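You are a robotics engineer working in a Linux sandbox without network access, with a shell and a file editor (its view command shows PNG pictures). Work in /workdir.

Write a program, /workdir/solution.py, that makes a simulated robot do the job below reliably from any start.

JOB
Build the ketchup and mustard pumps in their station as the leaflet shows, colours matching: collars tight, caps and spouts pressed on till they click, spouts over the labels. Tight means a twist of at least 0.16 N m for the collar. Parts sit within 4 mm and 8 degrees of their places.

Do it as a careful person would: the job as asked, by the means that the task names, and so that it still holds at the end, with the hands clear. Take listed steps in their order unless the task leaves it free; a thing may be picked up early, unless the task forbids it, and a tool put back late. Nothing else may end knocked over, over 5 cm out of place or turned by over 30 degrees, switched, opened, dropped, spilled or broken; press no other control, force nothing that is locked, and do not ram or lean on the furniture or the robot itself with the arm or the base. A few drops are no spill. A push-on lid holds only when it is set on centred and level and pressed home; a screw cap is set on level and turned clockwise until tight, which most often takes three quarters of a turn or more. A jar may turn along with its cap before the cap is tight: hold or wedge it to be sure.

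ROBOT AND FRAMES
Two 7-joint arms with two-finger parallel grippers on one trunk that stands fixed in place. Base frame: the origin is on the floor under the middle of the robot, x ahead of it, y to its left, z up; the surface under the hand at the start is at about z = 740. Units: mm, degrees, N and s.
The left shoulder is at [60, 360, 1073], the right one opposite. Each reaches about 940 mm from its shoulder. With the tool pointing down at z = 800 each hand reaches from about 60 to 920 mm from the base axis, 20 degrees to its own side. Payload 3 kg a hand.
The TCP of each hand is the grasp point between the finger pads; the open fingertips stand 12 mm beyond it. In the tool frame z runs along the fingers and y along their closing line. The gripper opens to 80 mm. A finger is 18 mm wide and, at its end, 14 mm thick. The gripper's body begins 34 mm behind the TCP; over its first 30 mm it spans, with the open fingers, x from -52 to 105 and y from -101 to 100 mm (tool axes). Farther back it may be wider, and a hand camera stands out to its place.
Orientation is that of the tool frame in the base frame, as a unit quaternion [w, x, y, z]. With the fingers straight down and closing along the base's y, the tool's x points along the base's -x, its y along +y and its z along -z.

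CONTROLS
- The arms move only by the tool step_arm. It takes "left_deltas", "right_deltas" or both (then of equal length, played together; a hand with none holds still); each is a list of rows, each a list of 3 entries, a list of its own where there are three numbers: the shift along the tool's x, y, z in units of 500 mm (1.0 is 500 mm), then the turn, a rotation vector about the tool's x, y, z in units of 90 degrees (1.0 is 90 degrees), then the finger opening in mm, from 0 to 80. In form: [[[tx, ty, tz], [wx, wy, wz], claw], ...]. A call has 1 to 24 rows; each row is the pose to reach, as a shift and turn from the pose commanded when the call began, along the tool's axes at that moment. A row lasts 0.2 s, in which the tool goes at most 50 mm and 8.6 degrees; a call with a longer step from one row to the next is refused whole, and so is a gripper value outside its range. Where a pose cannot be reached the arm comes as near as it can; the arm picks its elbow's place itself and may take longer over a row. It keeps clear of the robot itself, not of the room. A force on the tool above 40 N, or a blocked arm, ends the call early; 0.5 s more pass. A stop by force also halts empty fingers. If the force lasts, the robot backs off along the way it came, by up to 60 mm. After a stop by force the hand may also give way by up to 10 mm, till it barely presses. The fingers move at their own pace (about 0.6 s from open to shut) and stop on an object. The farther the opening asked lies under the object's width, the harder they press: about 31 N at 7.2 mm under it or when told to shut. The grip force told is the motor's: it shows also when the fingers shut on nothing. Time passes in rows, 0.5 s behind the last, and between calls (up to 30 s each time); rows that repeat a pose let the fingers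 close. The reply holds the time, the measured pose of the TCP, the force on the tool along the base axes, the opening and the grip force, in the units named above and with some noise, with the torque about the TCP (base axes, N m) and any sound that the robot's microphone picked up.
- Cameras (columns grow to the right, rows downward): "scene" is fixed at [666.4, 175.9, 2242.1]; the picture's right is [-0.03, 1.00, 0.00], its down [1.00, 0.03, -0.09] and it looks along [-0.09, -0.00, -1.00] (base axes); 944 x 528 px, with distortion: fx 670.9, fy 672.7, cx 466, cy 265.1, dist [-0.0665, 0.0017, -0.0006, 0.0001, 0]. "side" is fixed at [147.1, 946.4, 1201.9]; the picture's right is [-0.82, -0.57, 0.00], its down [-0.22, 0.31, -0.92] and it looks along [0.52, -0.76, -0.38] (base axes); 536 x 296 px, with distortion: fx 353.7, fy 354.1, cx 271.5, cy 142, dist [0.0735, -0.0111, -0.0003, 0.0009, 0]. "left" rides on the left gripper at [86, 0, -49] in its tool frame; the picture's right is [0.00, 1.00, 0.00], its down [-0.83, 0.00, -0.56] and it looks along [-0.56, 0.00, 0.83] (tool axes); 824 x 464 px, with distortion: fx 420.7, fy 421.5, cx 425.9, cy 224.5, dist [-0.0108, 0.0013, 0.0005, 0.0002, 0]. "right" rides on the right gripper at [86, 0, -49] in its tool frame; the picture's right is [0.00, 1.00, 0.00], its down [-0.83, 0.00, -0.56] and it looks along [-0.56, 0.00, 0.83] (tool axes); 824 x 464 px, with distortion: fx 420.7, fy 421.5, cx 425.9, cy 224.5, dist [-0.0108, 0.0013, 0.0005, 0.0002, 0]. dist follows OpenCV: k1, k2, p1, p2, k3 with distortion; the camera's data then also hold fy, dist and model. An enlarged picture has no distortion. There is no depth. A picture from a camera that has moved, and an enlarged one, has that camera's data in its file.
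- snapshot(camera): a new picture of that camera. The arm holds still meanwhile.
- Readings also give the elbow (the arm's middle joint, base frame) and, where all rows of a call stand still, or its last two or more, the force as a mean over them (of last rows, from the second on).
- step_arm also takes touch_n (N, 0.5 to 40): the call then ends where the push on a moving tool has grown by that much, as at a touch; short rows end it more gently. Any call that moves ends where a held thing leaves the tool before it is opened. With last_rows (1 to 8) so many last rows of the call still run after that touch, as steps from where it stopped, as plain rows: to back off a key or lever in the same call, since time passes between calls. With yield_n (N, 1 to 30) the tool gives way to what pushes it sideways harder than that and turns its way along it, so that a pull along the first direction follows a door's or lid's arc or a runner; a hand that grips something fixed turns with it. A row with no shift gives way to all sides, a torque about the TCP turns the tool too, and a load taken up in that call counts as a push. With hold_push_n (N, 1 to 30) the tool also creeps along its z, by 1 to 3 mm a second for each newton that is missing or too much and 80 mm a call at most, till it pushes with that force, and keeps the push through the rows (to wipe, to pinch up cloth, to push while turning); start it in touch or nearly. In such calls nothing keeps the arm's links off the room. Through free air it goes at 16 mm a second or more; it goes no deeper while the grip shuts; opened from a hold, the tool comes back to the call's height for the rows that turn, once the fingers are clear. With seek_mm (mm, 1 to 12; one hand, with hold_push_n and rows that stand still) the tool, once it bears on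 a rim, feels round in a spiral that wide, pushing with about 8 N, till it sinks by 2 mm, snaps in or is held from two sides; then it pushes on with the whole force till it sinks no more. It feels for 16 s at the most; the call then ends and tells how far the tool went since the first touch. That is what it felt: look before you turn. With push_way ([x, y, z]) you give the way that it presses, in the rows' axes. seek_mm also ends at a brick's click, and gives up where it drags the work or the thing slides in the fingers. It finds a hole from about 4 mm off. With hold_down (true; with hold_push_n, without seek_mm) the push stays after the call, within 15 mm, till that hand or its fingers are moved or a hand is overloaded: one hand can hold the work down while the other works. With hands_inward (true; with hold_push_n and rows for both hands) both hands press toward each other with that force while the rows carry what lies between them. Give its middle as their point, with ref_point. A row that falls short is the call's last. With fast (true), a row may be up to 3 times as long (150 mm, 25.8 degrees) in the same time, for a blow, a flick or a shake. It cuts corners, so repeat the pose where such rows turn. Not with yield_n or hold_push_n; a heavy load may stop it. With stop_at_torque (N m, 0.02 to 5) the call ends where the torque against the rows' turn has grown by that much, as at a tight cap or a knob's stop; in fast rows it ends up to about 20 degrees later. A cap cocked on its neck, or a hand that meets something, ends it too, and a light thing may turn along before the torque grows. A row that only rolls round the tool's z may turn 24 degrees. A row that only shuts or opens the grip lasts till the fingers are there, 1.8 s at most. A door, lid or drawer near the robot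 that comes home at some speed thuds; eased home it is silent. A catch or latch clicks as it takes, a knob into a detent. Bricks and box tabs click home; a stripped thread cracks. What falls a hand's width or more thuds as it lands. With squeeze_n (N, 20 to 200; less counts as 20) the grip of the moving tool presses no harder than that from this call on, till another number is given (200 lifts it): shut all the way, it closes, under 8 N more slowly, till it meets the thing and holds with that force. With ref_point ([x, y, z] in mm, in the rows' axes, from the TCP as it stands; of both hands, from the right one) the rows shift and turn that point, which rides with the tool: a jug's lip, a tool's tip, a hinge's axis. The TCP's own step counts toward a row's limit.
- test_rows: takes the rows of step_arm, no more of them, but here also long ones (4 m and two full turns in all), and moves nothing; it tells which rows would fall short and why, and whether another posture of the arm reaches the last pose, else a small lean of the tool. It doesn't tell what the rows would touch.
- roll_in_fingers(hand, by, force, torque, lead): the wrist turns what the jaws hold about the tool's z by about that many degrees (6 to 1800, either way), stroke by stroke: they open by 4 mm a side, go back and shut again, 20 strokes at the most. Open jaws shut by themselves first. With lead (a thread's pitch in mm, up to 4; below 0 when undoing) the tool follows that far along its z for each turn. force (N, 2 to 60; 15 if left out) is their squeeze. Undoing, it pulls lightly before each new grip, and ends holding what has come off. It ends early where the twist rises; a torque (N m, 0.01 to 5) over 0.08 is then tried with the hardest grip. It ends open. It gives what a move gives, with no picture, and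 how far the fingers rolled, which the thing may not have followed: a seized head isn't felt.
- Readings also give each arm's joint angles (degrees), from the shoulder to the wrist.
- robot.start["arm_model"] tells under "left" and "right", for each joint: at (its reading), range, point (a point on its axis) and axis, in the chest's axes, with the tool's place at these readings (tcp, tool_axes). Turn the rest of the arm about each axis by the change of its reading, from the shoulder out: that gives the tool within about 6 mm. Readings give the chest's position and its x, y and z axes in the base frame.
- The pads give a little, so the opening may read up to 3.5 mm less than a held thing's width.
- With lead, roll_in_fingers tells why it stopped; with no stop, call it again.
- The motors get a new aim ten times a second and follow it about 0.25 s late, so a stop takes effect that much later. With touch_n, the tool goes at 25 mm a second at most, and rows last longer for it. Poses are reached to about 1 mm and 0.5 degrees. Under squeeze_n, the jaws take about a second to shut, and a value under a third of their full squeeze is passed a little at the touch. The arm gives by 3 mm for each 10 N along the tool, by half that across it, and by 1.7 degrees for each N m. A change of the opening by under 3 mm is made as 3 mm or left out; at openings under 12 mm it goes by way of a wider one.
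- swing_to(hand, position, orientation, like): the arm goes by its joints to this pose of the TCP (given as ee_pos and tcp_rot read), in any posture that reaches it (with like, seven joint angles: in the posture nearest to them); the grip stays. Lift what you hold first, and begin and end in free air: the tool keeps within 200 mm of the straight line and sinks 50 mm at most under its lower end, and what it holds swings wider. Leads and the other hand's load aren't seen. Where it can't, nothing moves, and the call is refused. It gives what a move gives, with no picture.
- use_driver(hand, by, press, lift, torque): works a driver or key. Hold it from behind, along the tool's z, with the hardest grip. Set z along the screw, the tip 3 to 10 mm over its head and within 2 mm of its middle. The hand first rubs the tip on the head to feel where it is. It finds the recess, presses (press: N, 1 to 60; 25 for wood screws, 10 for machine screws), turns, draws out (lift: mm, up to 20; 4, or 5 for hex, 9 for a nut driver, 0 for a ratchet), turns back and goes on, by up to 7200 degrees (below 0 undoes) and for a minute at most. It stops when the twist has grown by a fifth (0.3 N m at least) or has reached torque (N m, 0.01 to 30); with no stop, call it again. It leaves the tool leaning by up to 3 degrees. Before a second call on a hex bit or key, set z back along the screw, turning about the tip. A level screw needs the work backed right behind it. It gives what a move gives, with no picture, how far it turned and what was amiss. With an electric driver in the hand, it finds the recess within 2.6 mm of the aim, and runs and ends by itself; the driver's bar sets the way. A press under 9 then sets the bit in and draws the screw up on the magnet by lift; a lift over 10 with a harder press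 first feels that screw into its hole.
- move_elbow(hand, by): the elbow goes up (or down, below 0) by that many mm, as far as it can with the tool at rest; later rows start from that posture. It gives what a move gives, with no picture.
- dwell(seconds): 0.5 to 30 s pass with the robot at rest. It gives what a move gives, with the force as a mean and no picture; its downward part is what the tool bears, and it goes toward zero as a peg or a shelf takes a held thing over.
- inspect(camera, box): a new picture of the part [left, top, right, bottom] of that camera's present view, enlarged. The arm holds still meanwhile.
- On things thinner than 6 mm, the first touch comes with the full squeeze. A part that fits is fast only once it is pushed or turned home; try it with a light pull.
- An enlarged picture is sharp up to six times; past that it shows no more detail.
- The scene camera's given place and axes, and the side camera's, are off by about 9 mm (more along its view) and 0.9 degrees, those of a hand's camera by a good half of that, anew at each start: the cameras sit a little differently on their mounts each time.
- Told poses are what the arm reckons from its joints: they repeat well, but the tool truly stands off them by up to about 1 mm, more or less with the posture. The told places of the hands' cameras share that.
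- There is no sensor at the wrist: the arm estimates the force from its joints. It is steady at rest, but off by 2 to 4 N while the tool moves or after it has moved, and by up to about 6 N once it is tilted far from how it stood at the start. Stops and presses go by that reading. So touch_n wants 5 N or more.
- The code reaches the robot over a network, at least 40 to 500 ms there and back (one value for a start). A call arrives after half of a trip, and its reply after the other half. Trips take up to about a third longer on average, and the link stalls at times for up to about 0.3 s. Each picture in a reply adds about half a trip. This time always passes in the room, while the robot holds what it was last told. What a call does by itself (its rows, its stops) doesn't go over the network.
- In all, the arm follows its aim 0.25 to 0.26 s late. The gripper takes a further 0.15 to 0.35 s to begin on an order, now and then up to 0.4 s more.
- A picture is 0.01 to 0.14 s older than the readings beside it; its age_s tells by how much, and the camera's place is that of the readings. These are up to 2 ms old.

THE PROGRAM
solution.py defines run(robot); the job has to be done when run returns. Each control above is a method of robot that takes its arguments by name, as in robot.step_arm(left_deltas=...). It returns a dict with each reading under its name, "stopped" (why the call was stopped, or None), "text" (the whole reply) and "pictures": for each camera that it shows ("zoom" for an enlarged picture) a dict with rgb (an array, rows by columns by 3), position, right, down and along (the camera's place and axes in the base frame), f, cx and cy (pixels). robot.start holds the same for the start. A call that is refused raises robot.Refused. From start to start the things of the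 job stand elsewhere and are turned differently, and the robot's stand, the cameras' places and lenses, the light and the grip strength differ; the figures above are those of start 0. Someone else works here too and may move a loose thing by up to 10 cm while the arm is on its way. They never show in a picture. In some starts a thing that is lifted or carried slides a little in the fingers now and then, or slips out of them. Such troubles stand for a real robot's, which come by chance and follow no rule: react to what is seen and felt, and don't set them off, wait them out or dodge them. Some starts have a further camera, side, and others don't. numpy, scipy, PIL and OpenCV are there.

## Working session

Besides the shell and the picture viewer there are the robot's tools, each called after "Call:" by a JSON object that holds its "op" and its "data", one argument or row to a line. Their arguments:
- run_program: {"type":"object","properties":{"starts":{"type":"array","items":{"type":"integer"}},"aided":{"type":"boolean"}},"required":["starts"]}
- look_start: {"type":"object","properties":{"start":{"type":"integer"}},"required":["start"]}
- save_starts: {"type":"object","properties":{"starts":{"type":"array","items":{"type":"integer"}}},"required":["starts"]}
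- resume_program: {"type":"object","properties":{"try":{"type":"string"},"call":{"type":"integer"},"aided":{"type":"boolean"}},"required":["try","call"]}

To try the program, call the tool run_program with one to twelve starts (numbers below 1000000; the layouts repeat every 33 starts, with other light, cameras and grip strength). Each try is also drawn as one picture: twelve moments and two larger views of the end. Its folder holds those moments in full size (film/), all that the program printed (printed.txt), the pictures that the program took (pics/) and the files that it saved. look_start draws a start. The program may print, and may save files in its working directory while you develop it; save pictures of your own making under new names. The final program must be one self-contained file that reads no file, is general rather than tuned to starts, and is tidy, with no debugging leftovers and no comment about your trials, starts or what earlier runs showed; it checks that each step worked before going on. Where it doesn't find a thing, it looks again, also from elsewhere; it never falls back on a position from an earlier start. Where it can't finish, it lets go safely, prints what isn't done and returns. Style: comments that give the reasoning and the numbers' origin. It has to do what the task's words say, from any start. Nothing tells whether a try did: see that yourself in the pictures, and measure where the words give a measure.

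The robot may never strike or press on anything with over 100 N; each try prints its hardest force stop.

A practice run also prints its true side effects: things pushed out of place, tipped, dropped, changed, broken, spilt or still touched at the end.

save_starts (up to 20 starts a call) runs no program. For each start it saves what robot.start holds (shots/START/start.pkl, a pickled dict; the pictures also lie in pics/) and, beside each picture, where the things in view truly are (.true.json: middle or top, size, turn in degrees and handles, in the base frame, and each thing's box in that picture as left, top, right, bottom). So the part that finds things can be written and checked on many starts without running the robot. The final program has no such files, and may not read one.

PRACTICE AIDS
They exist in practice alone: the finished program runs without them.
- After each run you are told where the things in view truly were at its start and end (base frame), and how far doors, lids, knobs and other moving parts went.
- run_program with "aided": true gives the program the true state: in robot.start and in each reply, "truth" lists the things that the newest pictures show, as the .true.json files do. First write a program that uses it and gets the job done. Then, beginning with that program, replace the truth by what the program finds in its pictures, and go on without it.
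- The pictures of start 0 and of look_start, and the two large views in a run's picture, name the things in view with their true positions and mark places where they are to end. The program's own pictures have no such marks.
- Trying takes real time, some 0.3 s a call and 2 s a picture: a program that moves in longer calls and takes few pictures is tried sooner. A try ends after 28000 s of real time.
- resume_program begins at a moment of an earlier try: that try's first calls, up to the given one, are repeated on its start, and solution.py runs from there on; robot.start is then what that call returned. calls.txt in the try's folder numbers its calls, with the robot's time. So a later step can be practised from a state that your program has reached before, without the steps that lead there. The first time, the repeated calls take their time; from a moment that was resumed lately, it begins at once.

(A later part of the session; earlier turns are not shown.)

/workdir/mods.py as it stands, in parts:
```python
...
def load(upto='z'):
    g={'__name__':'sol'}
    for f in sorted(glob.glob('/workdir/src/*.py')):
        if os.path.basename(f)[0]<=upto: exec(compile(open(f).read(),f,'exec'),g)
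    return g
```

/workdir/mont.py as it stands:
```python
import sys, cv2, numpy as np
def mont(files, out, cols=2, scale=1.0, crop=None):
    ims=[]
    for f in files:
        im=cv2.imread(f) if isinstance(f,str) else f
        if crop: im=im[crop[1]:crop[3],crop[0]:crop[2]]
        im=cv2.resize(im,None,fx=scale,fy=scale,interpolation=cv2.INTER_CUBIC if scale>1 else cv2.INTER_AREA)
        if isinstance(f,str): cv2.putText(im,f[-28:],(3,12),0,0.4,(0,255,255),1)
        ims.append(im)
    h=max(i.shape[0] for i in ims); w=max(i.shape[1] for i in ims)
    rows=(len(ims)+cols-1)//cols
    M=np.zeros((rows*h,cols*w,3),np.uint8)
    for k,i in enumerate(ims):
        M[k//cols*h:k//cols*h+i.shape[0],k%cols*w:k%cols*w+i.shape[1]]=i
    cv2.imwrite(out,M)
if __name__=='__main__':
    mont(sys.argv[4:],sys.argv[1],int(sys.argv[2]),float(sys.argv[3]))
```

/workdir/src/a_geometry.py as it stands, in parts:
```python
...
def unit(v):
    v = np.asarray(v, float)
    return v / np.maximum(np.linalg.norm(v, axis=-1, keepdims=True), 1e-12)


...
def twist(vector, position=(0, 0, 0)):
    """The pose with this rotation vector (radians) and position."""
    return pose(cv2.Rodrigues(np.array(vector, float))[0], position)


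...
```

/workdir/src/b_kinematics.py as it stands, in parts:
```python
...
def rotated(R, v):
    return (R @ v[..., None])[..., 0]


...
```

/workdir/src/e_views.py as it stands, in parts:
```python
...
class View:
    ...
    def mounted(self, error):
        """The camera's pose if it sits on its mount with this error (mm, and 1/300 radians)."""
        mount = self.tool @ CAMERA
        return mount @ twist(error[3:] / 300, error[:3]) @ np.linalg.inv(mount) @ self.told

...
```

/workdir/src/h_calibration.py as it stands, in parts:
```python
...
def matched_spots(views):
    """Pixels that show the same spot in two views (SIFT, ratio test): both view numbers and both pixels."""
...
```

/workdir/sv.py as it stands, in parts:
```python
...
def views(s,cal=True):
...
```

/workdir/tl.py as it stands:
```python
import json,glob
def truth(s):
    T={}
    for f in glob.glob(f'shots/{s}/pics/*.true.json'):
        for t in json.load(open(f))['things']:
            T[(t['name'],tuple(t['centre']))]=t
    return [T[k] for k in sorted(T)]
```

```bash
cd /workdir && cat src/g_finding.py src/h_calibration.py
```

```text
# ----------------------------------------------------------------------------------------------
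# Finding things without a guess.
# ----------------------------------------------------------------------------------------------


def match_drawing(layer, grid, points, signs, yaws):
    """The place and yaw at which the layer is brightest under the drawing's points of sign +1 and darkest
    under those of sign -1, and that contrast."""
    weights = signs / np.where(signs > 0, np.sum(signs > 0), np.sum(signs < 0))
    half = int(np.linalg.norm(points, axis=1).max() / grid.cell) + 1
    soft = np.pad(cv2.GaussianBlur(layer, (0, 0), 4 / grid.cell), half)
    trials = []
    for yaw in yaws:
        stencil = np.zeros((2 * half + 1,) * 2, np.float32)
        np.add.at(stencil, tuple(np.round(points @ turn(Z, yaw)[:2, :2].T / grid.cell).astype(int).T + half), weights)
        _, value, _, cell = cv2.minMaxLoc(cv2.matchTemplate(soft, stencil, cv2.TM_CCORR))
        trials.append((value, *grid.places(cell[::-1]), yaw))

    def contrast(guess):
        cells = (points @ turn(Z, guess[2])[:2, :2].T + guess[:2] - grid.low[:2]) / grid.cell
        return map_coordinates(layer, cells.T, order=1) @ weights

    guess = np.array(max(trials)[1:])
    best = minimize(lambda g: -contrast(g), guess, method="Nelder-Mead",
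                    options=dict(initial_simplex=guess + np.vstack([np.zeros(3), np.diag([3, 3, 1.5])]), xatol=0.02))
    return shift(*best.x[:2], grid.low[2]) @ turn(Z, best.x[2]), -best.fun


def frames(*rectangles):
    """Points round rectangles that are given by x and y range, sign last; and each point's sign."""
    lines = [evenly(box(x, y, (0, 0))[0, [0, 1, 2, 3, 0], :2], 3) for x, y, _ in rectangles]
    return np.vstack(lines), np.repeat([r[2] for r in rectangles], [len(line) for line in lines])


def level(views, shade, low, high, z, cell=2, known=Solid()):
    """One level of votes, and its grid."""
    grid = Grid((*low[:2], z), (*high[:2], z), cell)
    return grid.vote(views, shade, known)[..., 0], grid


def find_station(views, low, high, known=Solid()):
    """The station by the edges of its rim, turned so that the labels fit; None if it doesn't show."""
    drawing = frames(((-132, 132), (-62, 62), 1), ((-116, -16), (-50, 50), 1), ((16, 116), (-50, 50), 1),
                     ((-126, 126), (-56, 56), -1), ((-7, 7), (-50, 50), -1), ((-140, 140), (-70, 70), -1))
    T, contrast = match_drawing(*level(views, "edge", low, high, STATION_TOP, 1.5, known), *drawing, range(0, 180, 3))

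    def labels_seen(T):
        seen = 0
        for colour, x in WELLS.items():
            points = apply(T, np.mgrid[x - 35:x + 35:8j, -62:-61, -55:-30:4j].reshape(3, -1).T)
            for view in views:
                pixels = view.project(points)[0]
                if apply(inverse(T), view.eye)[1] < -62:
                    seen += np.sum(lookup(view.shade(colour, points[0]), pixels[None])[0] * view.covers(pixels))
        return seen

    return max(T, T @ turn(Z, 180), key=labels_seen) if contrast > 0.3 else None


def find_furniture(views, low, high):
    """The table's extent, and the solid of the racks and the leaflet: all stand out against the table's blue."""
    blue, grid = level(views, "blue", low, high, TABLE)
    labels = cv2.connectedComponents(cv2.morphologyEx((blue > 0.5).astype(np.uint8), cv2.MORPH_OPEN, np.ones((3, 3))))[1]
    top = grid.places(np.argwhere(np.isin(labels, np.flatnonzero(np.bincount(labels.flat) > 2000)[1:])))
    low, high = np.percentile(top, [0.2, 99.8], axis=0)

    def footprint(z, length, width, y):
        blue, grid = level(views, "blue", (low[0], y[0]), (high[0], y[1]), z)
        drawing = frames(*(((-length / 2 - d, length / 2 + d), (-width / 2 - d, width / 2 + d), np.sign(d)) for d in (-40, -8, -2, 2, 8)))
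        return match_drawing(blue, grid, *drawing, range(-45, 45, 3))[0]

    rack = [RACK_PLATE, *RACK_FITTINGS]
    furniture = LEAFLET.at(footprint(TABLE, 192, 420, (low[1], high[1])))
    for side, y in (1, (0, high[1])), (-1, (low[1], 50)):
        furniture += Solid(*(piece * [1, side, 1] for piece in rack)).at(footprint(RACK_TOP, 280, 240, y))
    return low, high, furniture


def guesses(kind, votes, grid, count):
    """Different poses in which the kind fills voted cells and has empty ones round it: the best upright
    one, then the best of any turn."""
    # The votes are compared with the part's own cells, both blurred so that a rough turn will do.
    own = Grid(kind.shown.low.min(0) - 12, kind.shown.high.max(0) + 12, grid.cell)
    places = own.places(np.argwhere(np.ones(own.shape)))
    ideal = gaussian_filter(ramp(-kind.shown.distances(places), -2, 2).reshape(own.shape), 1.2).ravel()
    chance = ideal * np.linalg.norm(places - kind.middle, axis=1) ** (3 if kind is BODY else 1.5)
    sample = np.random.default_rng(0).choice(len(places), 100, replace=False, p=chance / chance.sum())
    places, ideal = places[sample], ideal[sample, None].astype(np.float32)
    margin = 100 // grid.cell
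    blurred = np.pad(gaussian_filter(ramp(votes, 0.55, 0.85), 1.2), margin)
    strides = np.array(blurred.strides) // blurred.itemsize
    cells = np.argwhere(votes > 0.65)
    crowding = gaussian_filter(votes * (votes > 0.65), (25 if kind is BODY else 3) / grid.cell, mode="constant")[tuple(cells.T)]
    cells = cells[np.argsort(-crowding)[:4000:4 if kind is BODY else 3]]
    # Directions spread evenly over the sphere by the golden angle; the body's plate is alike on both sides.
    ups = 300 if kind is BODY else 100
    tilts = [np.eye(4)] + [turn(Z, 137.5 * k) @ turn(Y, np.degrees(np.arccos(1 - (2 * k + 1) / ups))) for k in range(ups)]
    turns = [tilt @ turn(Z, spin) @ shift(-kind.middle) for tilt in tilts[:ups // 2 if kind is BODY else None] for spin in kind.spins]
    starts, scores = (cells + margin) @ strides, []
    for R in turns:
        excess = blurred.ravel()[starts + (np.round(apply(R, places) / grid.cell).astype(int) @ strides)[:, None]] - ideal
        # Where few views meet, the votes are fatter than the part; too little weighs more than too much.
        scores.append(np.exp(-np.mean(np.maximum(0.3 * excess, -excess) ** 2, 0) / np.mean(ideal ** 2)))
    scores, chosen = np.array(scores), []
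    tips = np.array([apply(R, [kind.middle + 30 * Z, kind.shown.pieces[-1].mean((0, 1))]) for R in turns])
    while len(chosen) < count and scores.any():
        among = scores if chosen else scores[:len(kind.spins)]
        r, c = np.unravel_index(np.argmax(among), among.shape)
        chosen.append(shift(grid.places(cells[c])) @ turns[r])
        close = np.linalg.norm(cells - cells[c], axis=1) * grid.cell < 20
        scores[:, close] *= np.where(np.linalg.norm(tips - tips[r], axis=2).max(1) < 15, 0, 0.95)[:, None]
    return chosen


def right_way_round(kind, shade, T, views, known):
    """Of the poses that have nearly this outline, the one whose marks show best; and its share."""
    rivals = [fit(kind, shade, T @ other, views, leeway(30, 40), (6, 4, 3, 2), known) for other in (np.eye(4), *kind.alike)]
    return max(rivals, key=lambda rival: rival[1] + 0.4 * marks_seen(kind, shade, rival[0], views, known) * bool(kind.alike)
               - (not has_room(kind, rival[0], known)))


def has_room(kind, T, known):
    """Whether the pose leaves all else in peace, within the errors of a far view."""
    cores = np.array([piece.mean((0, 1)) for piece in kind.solid.pieces])
    return known.distances(apply(T, cores)).min() > -1 and known.distances(apply(T, kind.solid.skin(8))).min() > -6


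def find_parts(wanted, shade, views, grid, known):
    """Poses for the wanted kinds of one shade, as far as they show: triples of kind, pose and share.

    A small part fits into the cells of a larger one, so each round takes its finds out of the votes.
    """
    votes, wanted, found = grid.vote(views, shade, known), list(wanted), []
    for least in (0.5, 0.42, 0.35) if shade == "steel" else (0.78, 0.65, 0.5):
        cells = np.argwhere(votes > 0.3)
        votes[tuple(cells[distances_in_lots(known, grid.places(cells)) < 2].T)] = 0
        trials = [(kind, *fit(kind, shade, T, views, leeway(30, 40), (20, 20, 14, 8, 5, 3) if kind is BODY else (10, 8, 5, 3), known))
                  for kind in dict.fromkeys(wanted) for T in guesses(kind, votes, grid, 5)]
        # Most parts stand upright, and a squat one may have been fitted on its side.
        trials += [(kind, *fit(kind, shade, shift(apply(T, kind.middle) - kind.middle), views, leeway(30, 10), (6, 4, 3), known))
                   for kind, T, share in trials if kind in (COLLAR, CAP) and share > 0.5 and T[2, 2] < 0.98]
        for kind, T, share in sorted(trials, key=lambda trial: -trial[2]):
            if kind in wanted and share > least - 0.1 and known.distances(apply(T, [kind.middle]))[0] > 0:
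                T, share = right_way_round(kind, shade, T, views, known)
                if share > least and has_room(kind, T, known):
                    wanted.remove(kind)
                    found.append((kind, T, share))
                    known += kind.solid.at(T)
    return found


def distances_in_lots(solid, points):
    return np.concatenate([np.zeros(0)] + [solid.distances(points[k:k + 2000]) for k in range(0, len(points), 2000)])


def find_balls(count, views, low, high, known):
    """Poses and roundness of balls that rest on the table, a rack, the station or a pump's plate."""
    trials = []
    for floor in TABLE, RACK_TOP, STATION_TOP, STATION_TOP + 5:
        edges, grid = level(views, "edge", low, high, floor + 7, 2, known)
        blobs = cv2.GaussianBlur(edges, (0, 0), 2) - cv2.GaussianBlur(edges, (0, 0), 6)
        peaks = grid.places(np.argwhere((blobs == cv2.dilate(blobs, np.ones((5, 5)))) & (blobs > 0.08)))
        for x, y in peaks:
            centre = np.array([x, y, floor + 7])
            above, below = known.distances(np.array([centre, centre - 9 * Z]))
            if above > 4 and below < 0:
                trials.append(fit_ball(centre, views, known, 5))
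    found = []
    for T, score in sorted(trials, key=lambda trial: -trial[1]):
        if len(found) < count and score > 0.1 and known.distances(T[None, :3, 3])[0] > 5:
            found.append((BALL, T, score))
            known += BALL.solid.at(T)
    return found
# ----------------------------------------------------------------------------------------------
# Calibration. The hand cameras sit up to 10 mm and a degree off their told places; the fits of
# the job want 1 mm.
# ----------------------------------------------------------------------------------------------

# The black pads' outline with the fingers open, in the tool frame: the tip's edge and the outer edge
# on the camera's side, each point with the direction that leads off the pad.
PAD_POINTS = np.array([[9, side * y, z] for side in (1, -1) for y, z in
                       [(y, 9.95) for y in (42, 44, 46)] + [(49.3, z) for z in (0, 3, 6)]])
PAD_OUTWARD = np.array([way for side in (1, -1) for way in [Z] * 3 + [side * Y] * 3])


def matched_spots(views):
    """Pixels that show the same spot in two views (SIFT, ratio test): both view numbers and both pixels."""
    spots = []
    for view in views:
        mask = np.full(view.size[::-1], 255, np.uint8)
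        for piece in view.hands.pieces:
            cv2.fillConvexPoly(mask, cv2.convexHull(view.project(piece.reshape(-1, 3))[0].astype(np.int32)), 0)
        points, looks = cv2.SIFT_create(1200, contrastThreshold=0.02, enable_precise_upscale=True).detectAndCompute(
            cv2.cvtColor(view.rgb, cv2.COLOR_RGB2GRAY), cv2.erode(mask, np.ones((61, 61))))
        spots.append((np.array([[*p.pt, 1] for p in points]), looks))
    matches = []
    for i, (pixels, looks) in enumerate(spots):
        for j, (others, other_looks) in enumerate(spots[:i]):
            if min(len(pixels), len(others)) > 2 and np.linalg.norm(views[i].eye - views[j].eye) > 40:
                unlike = np.sum(looks ** 2, 1)[:, None] + np.sum(other_looks ** 2, 1) - 2 * looks @ other_looks.T
                best, second = np.partition(unlike, 1, axis=1)[:, :2].T
                # The 80 best of each pair, or the leaflet's views would outweigh all others.
                matches += [(i, j, pixels[k], others[np.argmin(unlike[k])]) for k in np.argsort(best / second)[:80] if best[k] < 0.55 * second[k]]
    return [np.array(column) for column in zip(*matches)]


def calibrate(views):
    """Each camera's error on its mount: with it, the lines of sight to one spot meet, and the open
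    fingers show where they are."""
    first, second, a, b = matched_spots(views)

    def poses(errors):
        return np.array([view.mounted(errors[:6] if view.side == "left" else errors[6:]) for view in views])

    def misses(T):
        M = T[:, :3, :3] @ np.linalg.inv([view.K for view in views])
        one, other, base = unit(rotated(M[first], a)), unit(rotated(M[second], b)), unit(T[first, :3, 3] - T[second, :3, 3])
        spread = np.sqrt(np.sum(np.cross(one, base) ** 2 + np.cross(other, base) ** 2, 1))
        return views[0].K[0, 0] * np.sum(np.cross(one, other) * base, 1) / spread

    def residuals(errors):
        T = poses(errors)
        # A mm at the pads is five pixels.
        at_pads = [5 * np.sum((planes @ inverse(T[k]) @ views[k].tool) * np.c_[PAD_POINTS, np.ones(len(planes))], 1) for k, planes in pads]
        return np.concatenate([misses(T), 0.05 * errors, *at_pads])

    errors, pads = np.zeros(12), []
    for scale in 8, 3, 1.5, 1, 0.5:
        keep = np.abs(misses(poses(errors))) < 5 * scale
        first, second, a, b = first[keep], second[keep], a[keep], b[keep]
        errors = least_squares(residuals, errors, loss="cauchy", f_scale=scale, ftol=1e-4).x
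        pads = []
        for k, (view, T) in enumerate(zip(views, poses(errors))):
            view.put(T)
            points = apply(view.tool, PAD_POINTS)
            outward = unit(view.project(apply(view.tool, PAD_POINTS + PAD_OUTWARD))[0] - view.project(points)[0])
            planes, clarity = borders(view, "dark", points, outward, 3)
            pads += [(k, planes @ T * clarity[:, None])] if scale < 8 else []
    return {"left": errors[:6], "right": errors[6:]}
```

```bash
cd /workdir && cat src/i_arm.py src/j_cell.py; cat build.py dev.py sv.py t_cal.py t_find.py tf.sh mods.py
```

```text
# ----------------------------------------------------------------------------------------------
# An arm: its readings, its moves, and the room that it needs.
# ----------------------------------------------------------------------------------------------

# Swings begin and end with the TCP this high. They may sink by 50 mm, a held part hangs up to 95 mm
# lower, and a finished pump stands 180 mm above the table.
CRUISE = TABLE + 300
HAND_SKIN = HAND.skin(7)


class Setback(Exception):
    """Something went wrong that a new look and a new try may mend."""


@lru_cache(None)
def finger_skin(opening):
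    return fingers(opening).skin(3.5)


def clearance(solid, T, opening):
    """The room between the solid and a hand at T, up to 9 mm. The hand's body is known 2 mm less well than its fingers."""
    room = solid.distances(apply(T, finger_skin(opening)), 9).min()
    return min(room, solid.distances(apply(T, HAND_SKIN), 11).min() - 2) if room > 0 else room


class Arm:
    def __init__(self, cell, side):
        self.cell, self.side, self.chain = cell, side, Chain(cell.robot.start, side)
        self.outward = 1 if side == "left" else -1
        self.rest = leaning([340, 400 * self.outward, CRUISE + 80], 0, 0)
        self.mount, self.opening = np.zeros(6), 80
        self.load, self.grip = None, None

    def reading(self, name):
        return np.array(self.cell.reading[f"{self.side}_{name}"])

    @property
    def tool(self):
        return pose(Rotation.from_quat(np.roll(self.reading("tcp_rot"), -1)).as_matrix(), self.reading("ee_pos"))

    @property
    def posture(self):
        return np.radians(self.reading("joint angles"))

    @property
    def other(self):
        return next(arm for arm in self.cell.arms if arm is not self)

    def hand(self):
        return (HAND + fingers(self.reading("finger_gap"))).at(self.tool)

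    def solid(self):
        """The hand, and the arm from the elbow on as a pipe."""
        points = self.chain.forward(self.posture)[1]
        return self.hand() + Solid(*pipe(points[[3, 4]], 65), *pipe(points[[4, 6]], 65), *pipe([points[6], apply(self.tool, -150 * Z)], 50))

    def has_room(self, q, solid, margin, load=None):
        """Whether hand, wrist, elbow and the load's points (tool frame) keep that far from the solid."""
        T, points, _ = self.chain.forward(q)
        skin = np.vstack([HAND_SKIN[::5], finger_skin(self.opening)[::5]] + ([] if load is None else [load]))
        # The links are 60 mm thick round their joints.
        return solid.distances(apply(T, skin), margin).min() >= margin and solid.distances(points[3:], margin + 60).min() >= margin + 60

    def load_skin(self):
        return None if self.load is None else apply(self.grip, self.load.kind.solid.skin(12))

    def postures(self, T, solid):
        """A few different postures for T. The robot finds no way out of some with the wrist bent backward."""
        options = self.chain.postures(T)
        options = options[np.argsort(self.chain.strain(options) + 1.5 * (options[:, 5] < np.radians(12)))]
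        chosen = []
        for q in options[:40]:
            if len(chosen) < 3 and all(np.abs(q - p).max() > 0.3 for p in chosen) and solid.distances(self.chain.forward(q)[1][3:], 80).min() >= 80:
                chosen.append(q)
        return chosen

    def reach(self, ways, solid):
        """For ways of poses that start alike: a posture from which the arm can follow them all, and the one
        at the end of the first; None if there is none."""
        for q in self.postures(ways[0][0], solid):
            followed = []
            for way in ways:
                poses = [T for A, B in zip(way, way[1:]) for T in between(A, B, 45, 15)]
                followed.append(self.chain.follow(q, poses))
                if len(followed[-1]) < len(poses):
                    break
            else:
                return q, followed[0][-1]
        return None

    def call(self, control, **arguments):
        """Calls a control and keeps its readings; a lost load or a bump is a setback."""
        reply = self.cell.reading = getattr(self.cell.robot, control)(**arguments)
        stopped = reply["stopped"] or ""
        self.cell.sounds += " ".join(re.findall(r"heard:.*", reply["text"]))
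        log(self.side, control, self.tool[:3, 3], "F", self.reading("force"), "gap", self.reading("finger_gap"), stopped, *re.findall(r"heard:.*|.*out of reach.*", reply["text"]))
        if self.load is not None and ("left the tool" in stopped or self.reading("finger_gap") < self.width - 6):
            part, self.load = self.load, None
            part.lose(self.tool[:3, 3])
            raise Setback(f"the {part} slipped out of the {self.side} hand")
        if "limit" in stopped or "block" in stopped:
            raise Setback(f"the {self.side} arm met something")
        return stopped

    def play(self, poses, **options):
        """Goes through the poses, a row each. Gives the reason if it was stopped on the way."""
        for k in range(0, len(poses), 24):
            steps = [inverse(self.tool) @ T for T in poses[k:k + 24]]
            rows = [[(D[:3, 3] / 500).tolist(), (rotation_vector(D) / (np.pi / 2)).tolist(), float(self.opening)] for D in steps]
            stopped = self.call("step_arm", **{f"{self.side}_deltas": rows}, **options)
            if stopped:
                return stopped
        return ""

    def move(self, *way, step=40, **options):
        """Goes in straight lines through the poses, in rows of `step` mm and 7 degrees at most."""
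        stopped = self.play([T for A, B in zip([self.tool, *way], way) for T in between(A, B, step, 7)], **options)
        if not stopped and "touch_n" not in options and apart(self.tool, way[-1])[0] > 15:
            raise Setback(f"the {self.side} arm fell short")
        return stopped

    def set_fingers(self, opening):
        self.opening = opening
        self.play([self.tool] * 2)

    def settle(self):
        """The arm follows its aim late; half a second after a move it is at rest."""
        self.call("dwell", seconds=0.5)

    def rise(self):
        """Straight up to the height for swings; drawn in towards the shoulder where the arm would stretch."""
        T = self.tool
        if T[2, 3] < CRUISE - 30:
            ways = [self.way_out(T, min(60, CRUISE - T[2, 3]) * Z, pull) for pull in (0, 80, 160)]
            lengths = [len(self.chain.follow(self.posture, between(T, way[-1], 1000, 1000))) for way in ways]
            self.move(*ways[int(np.argmax(lengths))][1:])

    def way_out(self, T, first, pull):
        """From T by the first shift, then up to the height for swings and by `pull` towards the shoulder."""
        start = shift(first) @ T
        inward = unit((self.chain.points[0] - T[:3, 3]) * [1, 1, 0])
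        return [T, start, shift(pull * inward + max(CRUISE - start[2, 3], 1) * Z) @ start]

    def swing(self, T, like=None, beside_other=False):
        """Through free air to T. The other arm makes room unless it is meant to be near."""
        self.rise()
        if not beside_other and apart(self.other.tool, self.other.rest)[0] > 30:
            line = np.linspace(self.tool[:3, 3], T[:3, 3], 8)
            if self.other.solid().distances(np.vstack([line, line + 200 * Z]), 230).min() < 230:
                self.other.swing(self.other.rest, beside_other=True)
        solid = self.cell.solid()
        ends = ([] if like is None else [like]) + self.postures(T, solid)
        high = shift(0, 0, CRUISE + 90 - T[2, 3]) @ T
        # The robot's joints take the straight way, if that is clear of the robot itself. Where that way isn't
        # clear of the room, or is refused, a stop higher up or at the resting place may help.
        for stop in None, high, leaning([480, 200 * self.outward, CRUISE + 100], 0, 0), self.rest:
            stops = [[]] if stop is None else [[q] for q in self.postures(stop, solid)[:2]]
            for route in ([*first, end] for end in ends for first in stops):
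                path = np.vstack([np.linspace(a, b, 12)[1:-1] for a, b in zip([self.posture, *route], route)])
                if all(self.has_room(q, solid, 15, self.load_skin()) for q in path):
                    try:
                        for aim, q in zip([stop, T][-len(route):], route):
                            self.call("swing_to", hand=self.side, position=aim[:3, 3].tolist(), like=np.degrees(q).tolist(),
                                      orientation=np.roll(Rotation.from_matrix(aim[:3, :3]).as_quat(), 1).tolist())
                        return
                    except self.cell.robot.Refused as refusal:
                        log("refused", np.degrees(self.posture), np.degrees(q), refusal)
        raise Setback(f"the {self.side} arm finds no way")

    def look(self, at=None):
        """A picture of this hand's camera; enlarged round the points `at`, if they are given."""
        self.settle()
        if at is None:
            picture = self.cell.robot.snapshot(camera=self.side)["pictures"][self.side]
        else:
            whole = self.cell.robot.start["pictures"][self.side]
            local = apply(inverse(self.tool @ CAMERA), at)
            pixels = local[:, :2] / local[:, 2:] * whole["f"] + [whole["cx"], whole["cy"]]
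            size = np.array(whole["rgb"].shape[1::-1])
            # 20 pixels more all round allow for the mount's error.
            half = min(np.max((np.ptp(pixels, axis=0) + 40) / size), 1) * size / 2
            middle = np.clip((pixels.min(0) + pixels.max(0)) / 2, half, size - half)
            picture = self.cell.robot.inspect(camera=self.side, box=np.r_[middle - half, middle + half].astype(int).tolist())["pictures"]["zoom"]
        view = View(picture, self.side, self.tool, fingers(self.reading("finger_gap")).at(self.tool) + self.other.solid())
        view.put(view.mounted(self.mount))
        return view
# ----------------------------------------------------------------------------------------------
# The work cell: what is where, and the looks that find it out.
# ----------------------------------------------------------------------------------------------

# Tool poses for the left arm's survey (x, y, z, azimuth, lean, roll); the right arm's are their mirror images.
# The first three show the leaflet, whose print serves the calibration. The others were chosen so that each
# spot of the table is seen from several sides, past the racks and the station.
SURVEY = [(690, 60, 1100, 0, -45, -45), (690, 60, 1100, 0, -30, 0), (690, 60, 1100, 0, -45, 45),
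          (650, 110, 1050, 90, 0, 0), (450, 150, 1050, 0, 0, 0), (450, 350, 1050, 0, -15, 0), (450, 440, 1130, 0, 0, 0),
          (590, 440, 1050, -45, 0, 0), (660, 150, 1050, -90, -15, 0), (800, 440, 1090, -135, 0, 0),
          (800, 440, 1050, -180, 15, 0), (800, 150, 1130, -180, 15, 0), (660, 150, 1130, -180, 30, 0)]
# No hand gets down to the table farther ahead than this.
FARTHEST = 965


class Part:
    def __init__(self, kind, shade):
        self.kind, self.shade = kind, shade
        self.pose, self.last_seen, self.built = None, None, False

    def __str__(self):
        return f"{self.shade} {self.kind.name}"

    def lose(self, place):
        self.pose, self.last_seen = None, place


class Cell:
    def __init__(self, robot):
        self.robot, self.reading, self.sounds = robot, robot.start, ""
        self.arms = [Arm(self, side) for side in ("left", "right")]
        self.parts = [Part(kind, colour) for kind in (BODY, SPOUT, PLUNGER, COLLAR, CAP) for colour in COLOURS]
        self.parts += [Part(kind, "steel") for kind in [SPRING] * 2 + [BALL] * 4]
        self.room, self.station = Solid(box((0, 2000), (-2000, 2000), (0, TABLE))), None

    def solid(self, *without):
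        """All that is known, but for held parts and the given ones."""
        held = [arm.load for arm in self.arms]
        solid = self.room if self.station is None else self.room + STATION.at(self.station)
        return sum((part.kind.solid.at(part.pose) for part in self.parts
                    if part.pose is not None and part not in held and part not in without), solid)

    def tour(self, surveyed=SURVEY):
        views = []
        for arm in self.arms:
            for x, y, z, azimuth, lean, roll in surveyed:
                with suppress(Setback):
                    arm.swing(leaning([x, arm.outward * y + 25, z], arm.outward * azimuth, lean) @ turn(Z, arm.outward * roll))
                    views.append(arm.look())
        return views
"""build.py [dev|final] [main file]: joins src/*.py into solution.py"""
import glob,sys,re
mode=sys.argv[1]
text='\n\n'.join(open(f).read() for f in sorted(glob.glob('/workdir/src/*.py')))
if mode=='dev':
    if len(sys.argv)>2: text+='\n\n'+open(sys.argv[2]).read()
    text+="\n\n_run = run\n\n\ndef run(robot):\n    import sys\n    sys.path.insert(0, '/workdir')\n    import dev\n    dev.run(_run, robot, globals())\n"
else:
    text=re.sub(r'^ *log\(.*\n','',text,flags=re.M); assert 'log(' not in text.replace('np.log(','')
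compile(text,'solution.py','exec'); open('/workdir/solution.py','w').write(text); print(len(text.splitlines()),'lines')
"""Development only: records every call with its reply, and replays such a record."""
import pickle,sys,cv2,time,traceback,numpy as np,os
def pack(r):
    r=dict(r)
    if 'pictures' in r: r['pictures']={k:dict(p,rgb=cv2.imencode('.png',p['rgb'],[cv2.IMWRITE_PNG_COMPRESSION,1])[1]) for k,p in r['pictures'].items()}
    return r
def unpack(r):
    r=dict(r)
    if 'pictures' in r: r['pictures']={k:dict(p,rgb=cv2.imdecode(p['rgb'],1)) for k,p in r['pictures'].items()}
    return r
NOW=[0,0.0]
import fcntl,ctypes
HELD=[]; LIBC=ctypes.CDLL('libc.so.6')
def lock():
    # at most three programs compute at a time, which bounds the memory
    while not HELD:
        for k in range(3):
            f=open(f'/tmp/devlock{k}','w')
            try: fcntl.flock(f,fcntl.LOCK_EX|fcntl.LOCK_NB); HELD.append(f); return
            except OSError: f.close()
        import select; select.select([],[],[],0.05)
def unlock():
    LIBC.malloc_trim(0)
    while HELD: HELD.pop().close()
class Recorder:
    def __init__(s,robot):
        s.robot=robot; s.start=robot.start; s.Refused=robot.Refused; s.f=open('rec.pkl','wb'); pickle.dump(('start',{},pack(s.start)),s.f)
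    def __getattr__(s,name):
        def call(**kw):
            try:
                unlock()
                try: r=getattr(s.robot,name)(**kw)
                finally: lock()
            except s.Refused as e:
                pickle.dump((name,kw,str(e)),s.f); s.f.flush(); NOW[0]+=1; raise
            pickle.dump((name,kw,pack(r)),s.f); s.f.flush(); NOW[0]+=1; NOW[1]=r.get('time',NOW[1]); return r
        return call
def records(folder):
    out=[]
    with open(folder+'/rec.pkl','rb') as f:
        while True:
            try: out.append(pickle.load(f))
            except (EOFError,pickle.UnpicklingError): return out
class End(BaseException): pass
class Replay:
    class Refused(Exception): pass
    def __init__(s,folder,upto=10**9): s.rec=records(folder); s.start=unpack(s.rec[0][2]); s.k=0; s.upto=upto; NOW[:]=0,0.0
    def __getattr__(s,name):
        def call(**kw):
            s.k+=1
            if s.k>=min(len(s.rec),s.upto): raise End('end of record')
            n,k,r=s.rec[s.k]; NOW[0]=s.k
            if n!=name: raise End(f'diverged at {s.k}: {name} instead of {n}')
            if isinstance(r,str): raise s.Refused(r)
            NOW[1]=r.get('time',NOW[1]); return unpack(r)
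        return call
def run(main,robot,g):
    f=open('log.txt','w',buffering=1); real=print; t0=time.time(); cv2.setNumThreads(1)
    def log(*a,**k): real(f'[{NOW[0]} {NOW[1]:.0f}s]',*a,file=f)
    def both(*a,**k): log('PRINT',*a); real(*a)
    np.set_printoptions(precision=1,suppress=True,linewidth=170); g['log']=log; g['print']=both
    try: main(Recorder(robot))
    except BaseException: log(traceback.format_exc()); raise
    finally:
        unlock(); import resource; log('real %.0f s, cpu %.0f s, rss %d MB'%(time.time()-t0,time.process_time(),resource.getrusage(0).ru_maxrss/1024))
import mods,dev,numpy as np,cv2,pickle,time,sys
from mont import mont
import tl
G=mods.load(); globals().update({k:v for k,v in G.items() if not k.startswith('__')})
np.set_printoptions(precision=1,suppress=True,linewidth=170); cv2.setNumThreads(1)
def toolof(r,h): return pose(Rotation.from_quat(np.roll(r[h+'_tcp_rot'],-1)).as_matrix(),r[h+'_ee_pos'])
def folder(s):
    import glob; return [f for f in sorted(glob.glob(f'runs/*_start{s}')) if f.split('/')[1][:3] in SURVEYS][-1]
SURVEYS=['024','025','026']
def views(s,cal=True):
    out=[]
    for n,k,r in dev.records(folder(s)):
        if isinstance(r,str): continue
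        if 'left_ee_pos' in r: last=r
        if n=='snapshot' and k['camera']!='scene':
            h=k['camera']; T=toolof(last,h)
            out.append(View(dev.unpack(r)['pictures'][h],h,T,fingers(last[h+'_finger_gap']).at(T)))
    if cal:
        C=pickle.load(open(f'tmp/cal{s}.pkl','rb'))
        for v in out: v.put(v.mounted(C[v.side]))
    return out
def bgr(v): return v.rgb[...,::-1].copy()
def ortho(v,z,x=(380,1100),y=(-760,860),res=2,img=None):
    H=v.P@np.array([[0,res,x[0]],[res,0,y[0]],[0,0,z],[0,0,1]])
    return cv2.warpPerspective(bgr(v) if img is None else img,H,(int((y[1]-y[0])/res),int((x[1]-x[0])/res)),flags=cv2.INTER_LINEAR|cv2.WARP_INVERSE_MAP)
def overlay(v,kind,T,shade=None,size=110,zoom=2,known=Solid()):
    pts,_=outline(v,kind.shown.at(T),1.5); c=v.project(apply(T,kind.shown.skin(5).mean(0)))[0]
    ext=max(np.ptp(v.project(pts)[0],axis=0).max()*1.25,40) if len(pts) else 60; k=size*zoom/ext
    M=np.array([[k,0,size*zoom/2-k*c[0]],[0,k,size*zoom/2-k*c[1]]])
    src=bgr(v) if shade is None else cv2.cvtColor(v.shade(shade,T[:3,3]),cv2.COLOR_GRAY2BGR)
    im=cv2.warpAffine(src,M,(size*zoom,)*2,flags=cv2.INTER_CUBIC)
    if len(pts):
        hid=known.hides(v.eye,pts,-0.5)|v.hands.hides(v.eye,pts,1.5)
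        for p,h in zip(v.project(pts)[0]@M[:,:2].T+M[:,2],hid): cv2.circle(im,(int(p[0]*8),int(p[1]*8)),6,(255,0,255) if h else (0,255,0),-1,cv2.LINE_AA,3)
    return im
def seeing(V,c,b=20): return sorted([v for v in V if v.covers(v.project(c)[0],b) and not v.hands.hides(v.eye,c[None],5)[0]],key=lambda v:v.project(c)[1])
import sys
from sv import *
R=[]
for s in map(int,sys.argv[1:]):
    V=views(s,False); t=time.time(); C=calibrate(V); pickle.dump(C,open(f'tmp/cal{s}.pkl','wb'))
    for h in('left','right'):
        E=[]
        for v in V:
            if v.side==h:
                P=apply(v.tool,PAD_POINTS); o=unit(v.project(apply(v.tool,PAD_POINTS+PAD_OUTWARD))[0]-v.project(P)[0]); pl,c=borders(v,'dark',P,o,3)
                E.append(-(np.sum(pl[:,:3]*P,1)+pl[:,3])/np.sum(pl[:,:3]*(PAD_OUTWARD@v.tool[:3,:3].T),1))
        R.append(np.median(E,0).reshape(4,3).mean(1))
    print(s,C['left'],C['right'],np.round(R[-2],1),np.round(R[-1],1),'%.0f'%(time.time()-t))
print(np.mean(R,0).round(2).tolist(),np.std(R,0).round(2).tolist())
from sv import *
NAMES={'body':'pump body','ball':'valve ball','cap':'plunger cap'}
CEN={'body':(0,0,-33.5),'ball':(0,0,0),'spring':(0,0,0),'plunger':(0,0,37.5),'collar':(0,0,9),'cap':(0,0,11),'spout':(0,-25.5,25.5)}
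def rep(s,kind,T,share):
    c=apply(T,CEN[kind.name]); C=[t for t in tl.truth(s) if t['name']==NAMES.get(kind.name,kind.name)]
    t=min(C,key=lambda t:np.linalg.norm(t['centre']-c)); e=c-t['centre']; tilt=angle_between(T[:3,2],Z); dt=(tilt-t['tilt'])*(kind is not BALL)
    if kind is SPRING: dt=min(dt,180-tilt-t['tilt'],key=abs)
    dy=wrap(heading(T[:,0])-t['yaw']) if kind in(BODY,SPOUT) else 0
    if np.linalg.norm(e)>40 and kind is SPOUT: return f'?{share:.2f}'
    bad=np.linalg.norm(e)>4 or abs(dt)>9 or abs(dy)>7
    return f'{kind.name} {share:.2f} !!{np.linalg.norm(e):.0f} dt{dt:.0f} dy{dy:.0f} at {c.round()}' if bad else f'{kind.name[:2]}{share*100:.0f}'
if __name__=='__main__':
  for s in map(int,sys.argv[1:]):
    V=views(s); t=time.time(); out=[]
    lo,hi,F=find_furniture(V,(350,-850),(1250,900)); S=find_station(V,lo,hi)
    tr=[x for x in tl.truth(s) if x['name']=='sauce station'][0]
    out.append(f"table {lo} {hi} station {S[:2,3]-tr['centre'][:2]} {wrap(heading(S[:,0])-tr['yaw']):.1f} t{time.time()-t:.0f}")
    known=F+STATION.at(S)+Solid(box((0,2000),(-2000,2000),(700,TABLE)))
    g=Grid((lo[0]-20,lo[1],742),(965,hi[1],880),4); fl=[]
    for wanted,shades in(([BODY],COLOURS),([SPOUT,PLUNGER,COLLAR,CAP],COLOURS),([SPRING]*2,['steel'])):
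        for c in shades:
            f=find_parts(wanted,c,V,g,known); fl+=f; out+=[rep(s,*x) for x in f]+[f'MISSING {c} {len(wanted)-len(f)}']*(len(f)<len(wanted))
            for k,T,_ in f: known+=k.solid.at(T)
        out.append(f't{time.time()-t:.0f}')
    f=find_balls(5,V,lo,(955,hi[1]),known); out+=[rep(s,*x) for x in f]; out.append(f't{time.time()-t:.0f}')
    print(s,' '.join(out[1:]))
python t_find.py $1 > tmp/o1 &  python t_find.py $2 > tmp/o2; wait; cat tmp/o1 tmp/o2 | sed 's/table.*station/st/; s/ dt-\?0 dy-\?0//g; s/ dy0//g; s/  */ /g'
import glob,os
def load(upto='z'):
    g={'__name__':'sol'}
    for f in sorted(glob.glob('/workdir/src/*.py')):
        if os.path.basename(f)[0]<=upto: exec(compile(open(f).read(),f,'exec'),g)
    return g
```

```bash
cd /workdir && for d in runs/025_*; do echo $d $(grep -c refused $d/log.txt) $(grep -c dwell $d/log.txt) $(grep -c swing_to $d/log.txt) $(tail -1 $d/log.txt); done; grep -h refused runs/025_*/log.txt | cut -c1-300 | head; (python t_cal.py 6 11 12 13 14 > tmp/c1 & python t_cal.py 16 17 22 23 > tmp/c2; wait; cat tmp/c1 tmp/c2); bash tf.sh "6 11 12 13 14" "16 17 22 23"
```

```text
runs/025_start11 0 26 28 [80 98s] real 139 s, cpu 3 s, rss 139 MB
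runs/025_start12 0 26 27 [79 97s] real 135 s, cpu 2 s, rss 138 MB
runs/025_start13 0 26 27 [79 105s] real 134 s, cpu 2 s, rss 138 MB
runs/025_start14 0 26 27 [79 94s] real 137 s, cpu 2 s, rss 138 MB
runs/025_start16 0 26 27 [79 95s] real 138 s, cpu 3 s, rss 137 MB
runs/025_start17 0 26 28 [80 121s] real 164 s, cpu 2 s, rss 138 MB
runs/025_start22 0 26 27 [79 97s] real 139 s, cpu 3 s, rss 137 MB
runs/025_start23 0 26 27 [79 98s] real 144 s, cpu 3 s, rss 137 MB
runs/025_start6 0 26 28 [80 100s] real 142 s, cpu 3 s, rss 137 MB
6 [-0.3  3.4  4.9 -1.1 -0.7  1.1] [ 4.3 -3.9 -6.5  1.6 -1.6  1.6] [-0.4 -0.4 -0.4 -0.1] [ 0.1 -0.   0.4 -0. ] 9
11 [-2.1 -1.6  2.3 -0.7  1.4  1.3] [-2.1  4.  -8.1 -1.2 -2.1 -2.2] [ 0.   0.2  0.3 -0.4] [-0.1  0.5 -0.1 -0.1] 9
12 [ -0.8   2.4 -18.7   1.3   0.8   2.9] [ 0.3  1.1  6.7  2.5 -1.3  0.1] [-0.  -0.   0.2 -0.6] [-0.1  0.6 -0.1 -0.5] 8
13 [-0.7  0.3 -6.1  0.6 -0.9 -0.8] [-1.   4.2 -3.4 -1.  -2.6 -0.8] [-0.2  0.   0.  -0.2] [0.  0.4 0.1 0. ] 9
14 [ 1.2  1.6  6.5 -1.3  3.6  1.8] [ -3.8   3.8 -17.1  -2.2  -0.5  -1.1] [-0.3 -0.2  0.2 -0.1] [ 0.   0.2  0.  -0. ] 5
[-0.09, 0.11, 0.06, -0.19] [0.16, 0.29, 0.2, 0.2]
16 [-0.9  1.5 -1.8 -0.6 -2.2 -0.4] [ 2.1 -5.3 12.2  2.8  0.7 -1.4] [-0.4 -0.1 -0.5 -0.3] [ 0.  -0.1  0.1 -0.5] 7
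17 [-3.3 -3.5 -0.5 -1.  -0.5 -1.7] [-0.2  0.4 -2.2 -0.9 -2.3 -1.5] [ 0.1  0.1  0.4 -0.3] [-0.1  0.1 -0.2 -0.4] 9
22 [-1.6  2.1  2.8  0.5  1.3 -1.5] [-2.3  0.6 -2.5 -1.7 -0.8  1.3] [ 0.  -0.3  0.1 -0.7] [ 0.   0.1 -0.1 -0.8] 8
23 [-2.   0.8 -1.   2.1 -2.1 -0.1] [-2.4 -1.9  0.5 -0.1 -3.8 -2.7] [-0.2  0.8 -0.2 -0.6] [ 0.   0.   0.1 -0. ] 9
[-0.07, 0.06, -0.05, -0.45] [0.16, 0.3, 0.24, 0.23]
6 bo89 bo72 t11 ca75 plunger 0.73 !!5 dt1 at [574. 464. 789.] co72 MISSING red 1 pl78 ?0.73 ca62 MISSING yellow 1 t25 sp60 spring 0.44 !!586 dt86 at [966. 629. 850.] t28 ball 0.52 !!6 at [646. 573. 747.] ball 0.52 !!249 at [ 686. -342. 747.] ball 0.51 !!157 at [502. 522. 755.] ba45 ball 0.43 !!4 at [705. 637. 747.] t36
11 bo79 bo97 t7 co95 spout 0.90 !!1 dt-0 dy19 at [491. 474. 753.] ca85 pl76 co95 ?0.86 ca96 pl77 t15 sp57 spring 0.55 !!485 dt85 at [983. 586. 838.] t18 ba57 ba57 ba54 ba43 ball 0.41 !!284 at [688. 650. 747.] t26
12 bo79 bo95 t9 ca91 co89 pl86 sp78 ca93 co94 ?0.87 pl84 t18 sp70 spring 0.58 !!531 dt89 at [985. 496. 838.] t21 ba54 ba44 ba44 ball 0.38 !!268 at [814. 0. 747.] ball 0.37 !!5 at [784. 265. 755.] t30
13 bo94 bo97 t7 ca96 co91 pl92 sp85 ca94 co95 pl89 ?0.89 t15 sp43 sp39 t18 ba52 ba47 ball 0.45 !!610 at [494. 748. 747.] ball 0.43 !!104 at [ 753. -245. 755.] ball 0.41 !!186 at [ 832. -307. 755.] t29
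14 bo72 bo93 t10 ca88 sp84 co87 pl87 co92 ca93 pl85 ?0.84 t17 sp53 sp46 t20 ba54 ba51 ball 0.49 !!456 at [492. 748. 747.] ba47 ball 0.46 !!397 at [861. 499. 755.] t27
16 bo94 bo95 t7 co92 ca81 sp84 MISSING red 1 ca95 co91 ?0.83 pl84 t15 sp54 sp53 t17 ba56 ba47 ball 0.45 !!112 at [ 478. -219. 747.] ba41 ba37 t26
17 body 0.74 !!3 dt1 dy-79 at [605. 665. 783.] bo77 t12 pl80 ca78 co80 sp76 ca87 co84 ?0.77 pl75 t23 sp60 sp47 t25 ba64 ba49 ba43 ball 0.43 !!104 at [592. 666. 747.] ball 0.40 !!260 at [670. 809. 747.] t34
22 bo80 bo94 t6 ca90 co88 pl82 sp77 co84 ca82 ?0.88 pl71 t16 sp45 sp47 t20 ba58 ba53 ba52 ba50 ball 0.38 !!325 at [ 838. -376. 755.] t30
23 bo95 MISSING yellow 1 t9 ca92 co94 sp87 pl94 collar 0.98 !!2 dt134 at [ 544. -377. 754.] ca96 ?0.88 MISSING yellow 1 t17 sp67 sp56 t19 ba53 ba45 ball 0.42 !!409 at [872. 367. 755.] ball 0.38 !!379 at [940. 230. 747.] ball 0.36 !!186 at [ 928. -186. 747.] t26
```

```bash
cd /workdir && cat > tmp/ba.py <<'EOF'
import sys; sys.path.insert(0,'/workdir')
from sv import *
# residual analysis: per pair epipolar residuals after calibration; try extra intrinsics parameters
for s in map(int,sys.argv[1:]):
    V=views(s); first,second,a,b=matched_spots(V)
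    def misses(T,K):
        M=T[:,:3,:3]@np.linalg.inv(K)
        one,other,base=unit(rotated(M[first],a)),unit(rotated(M[second],b)),unit(T[first,:3,3]-T[second,:3,3])
        spread=np.sqrt(np.sum(np.cross(one,base)**2+np.cross(other,base)**2,1))
        return 420*np.sum(np.cross(one,other)*base,1)/spread
    T=np.array([v.pose for v in V]); K=np.array([v.K for v in V]); m=misses(T,K); keep=abs(m)<5
    first,second,a,b=first[keep],second[keep],a[keep],b[keep]; m=m[keep]
    print(s,len(m),'med abs %.2f'%np.median(abs(m)),'per view n',[int(np.sum((first==k)|(second==k))) for k in range(len(V))])
    print('   per view med',np.array([np.median(abs(m[(first==k)|(second==k)])) for k in range(len(V))]))
    C=pickle.load(open(f'tmp/cal{s}.pkl','rb'))
    def mk(x):
        T=np.array([v.mounted(C[v.side]+(x[:6] if v.side=='left' else x[9:15])) for v in V]); K2=K.copy()
        for k,v in enumerate(V):
            e=x[6:9] if v.side=='left' else x[15:18]; K2[k,0,0]+=e[0]; K2[k,1,1]+=e[0]; K2[k,0,2]+=e[1]; K2[k,1,2]+=e[2]
        return T,K2
    r=least_squares(lambda x:np.r_[misses(*mk(x)),0.05*x],np.zeros(18),loss='cauchy',f_scale=.5)
    print('   intr',r.x[:9],r.x[9:],'med %.2f'%np.median(abs(misses(*mk(r.x)))))
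    def mk2(x): return np.array([P@twist(e[3:]/300,e[:3]) for P,e in zip(T,x.reshape(-1,6))]),K
    r=least_squares(lambda x:np.r_[misses(*mk2(x)),0.4*x],np.zeros(6*len(V)),loss='cauchy',f_scale=.5,max_nfev=8)
    print('   per view med %.2f'%np.median(abs(misses(*mk2(r.x)))),'rms',r.x.reshape(-1,6).std(0),'max',abs(r.x.reshape(-1,6)).max(0))
EOF
python tmp/ba.py 6 17 > tmp/o1 & python tmp/ba.py 23 13 > tmp/o2; wait; cat tmp/o1 tmp/o2
```

```text
6 4738 med abs 0.41 per view n [601, 734, 610, 390, 407, 471, 259, 417, 381, 151, 133, 207, 172, 467, 800, 738, 217, 204, 515, 263, 166, 627, 115, 93, 168, 170]
   per view med [0.2 0.3 0.4 0.5 0.4 0.4 0.6 0.4 0.5 0.7 0.9 0.7 0.9 0.4 0.3 0.2 1.1 0.7 0.5 0.5 0.9 0.5 0.8 1.2 0.9 1.7]
   intr [-0.5  0.8 -1.9  0.6 -0.1 -0.2  1.5 -0.7 -0.1] [ 1.7 -3.4 -1.  -1.4  0.  -0.5  1.4  1.3 -1.2] med 0.33
   per view med 0.20 rms [0.7 0.9 0.6 1.3 0.6 0.6] max [1.6 2.  1.8 4.1 1.1 1.6]
17 5278 med abs 0.30 per view n [576, 846, 717, 344, 446, 632, 309, 328, 567, 119, 95, 232, 218, 586, 858, 727, 312, 245, 546, 281, 185, 651, 138, 98, 246, 254]
   per view med [0.2 0.2 0.2 0.4 0.3 0.3 0.3 0.4 0.4 0.6 0.6 0.7 0.6 0.3 0.2 0.2 0.5 0.4 0.3 0.3 0.5 0.4 0.8 0.8 0.9 0.9]
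   intr [ 0.2 -0.5  1.9  0.2 -0.5  0.1 -1.6 -0.5 -0.9] [ 0.2  0.9 -2.  -0.2 -0.5  0.1  1.5 -0.8  1.1] med 0.26
   per view med 0.19 rms [0.3 0.5 0.4 0.6 0.4 0.3] max [1.  1.  0.8 1.4 0.8 0.8]
23 3905 med abs 0.25 per view n [492, 620, 560, 244, 221, 352, 253, 199, 339, 168, 91, 167, 199, 470, 646, 601, 107, 161, 439, 291, 210, 385, 144, 117, 153, 181]
   per view med [0.2 0.1 0.2 0.5 0.4 0.2 0.3 0.3 0.3 0.5 0.7 0.7 0.8 0.2 0.2 0.2 0.8 0.5 0.3 0.3 0.6 0.3 1.  0.9 0.8 0.6]
   intr [ 0.4  0.1 -1.6 -0.3 -0.1 -0.   1.3  0.2  0.4] [ 0.1  0.2  3.   1.3 -0.5 -0.  -2.7 -0.7 -1.9] med 0.24
   per view med 0.19 rms [0.6 1.1 0.5 0.7 0.4 0.3] max [1.5 2.5 1.2 1.5 1.2 0.8]
13 4295 med abs 0.23 per view n [531, 671, 566, 310, 287, 500, 206, 316, 365, 209, 78, 155, 200, 464, 734, 667, 188, 241, 461, 222, 183, 480, 145, 101, 143, 167]
   per view med [0.1 0.1 0.2 0.3 0.2 0.2 0.4 0.2 0.2 0.4 0.7 0.5 0.6 0.2 0.2 0.2 0.6 0.3 0.2 0.3 0.4 0.3 0.8 0.5 0.8 0.7]
   intr [ 0.6  0.3 -0.9  0.  -0.5 -0.1  0.7 -0.3  0.2] [ 0.4 -0.7  1.   0.6 -0.4 -0.1 -0.8 -0.4 -1.5] med 0.21
   per view med 0.18 rms [0.6 0.7 0.5 0.5 0.4 0.2] max [1.4 2.  1.  1.2 1.  0.7]
```

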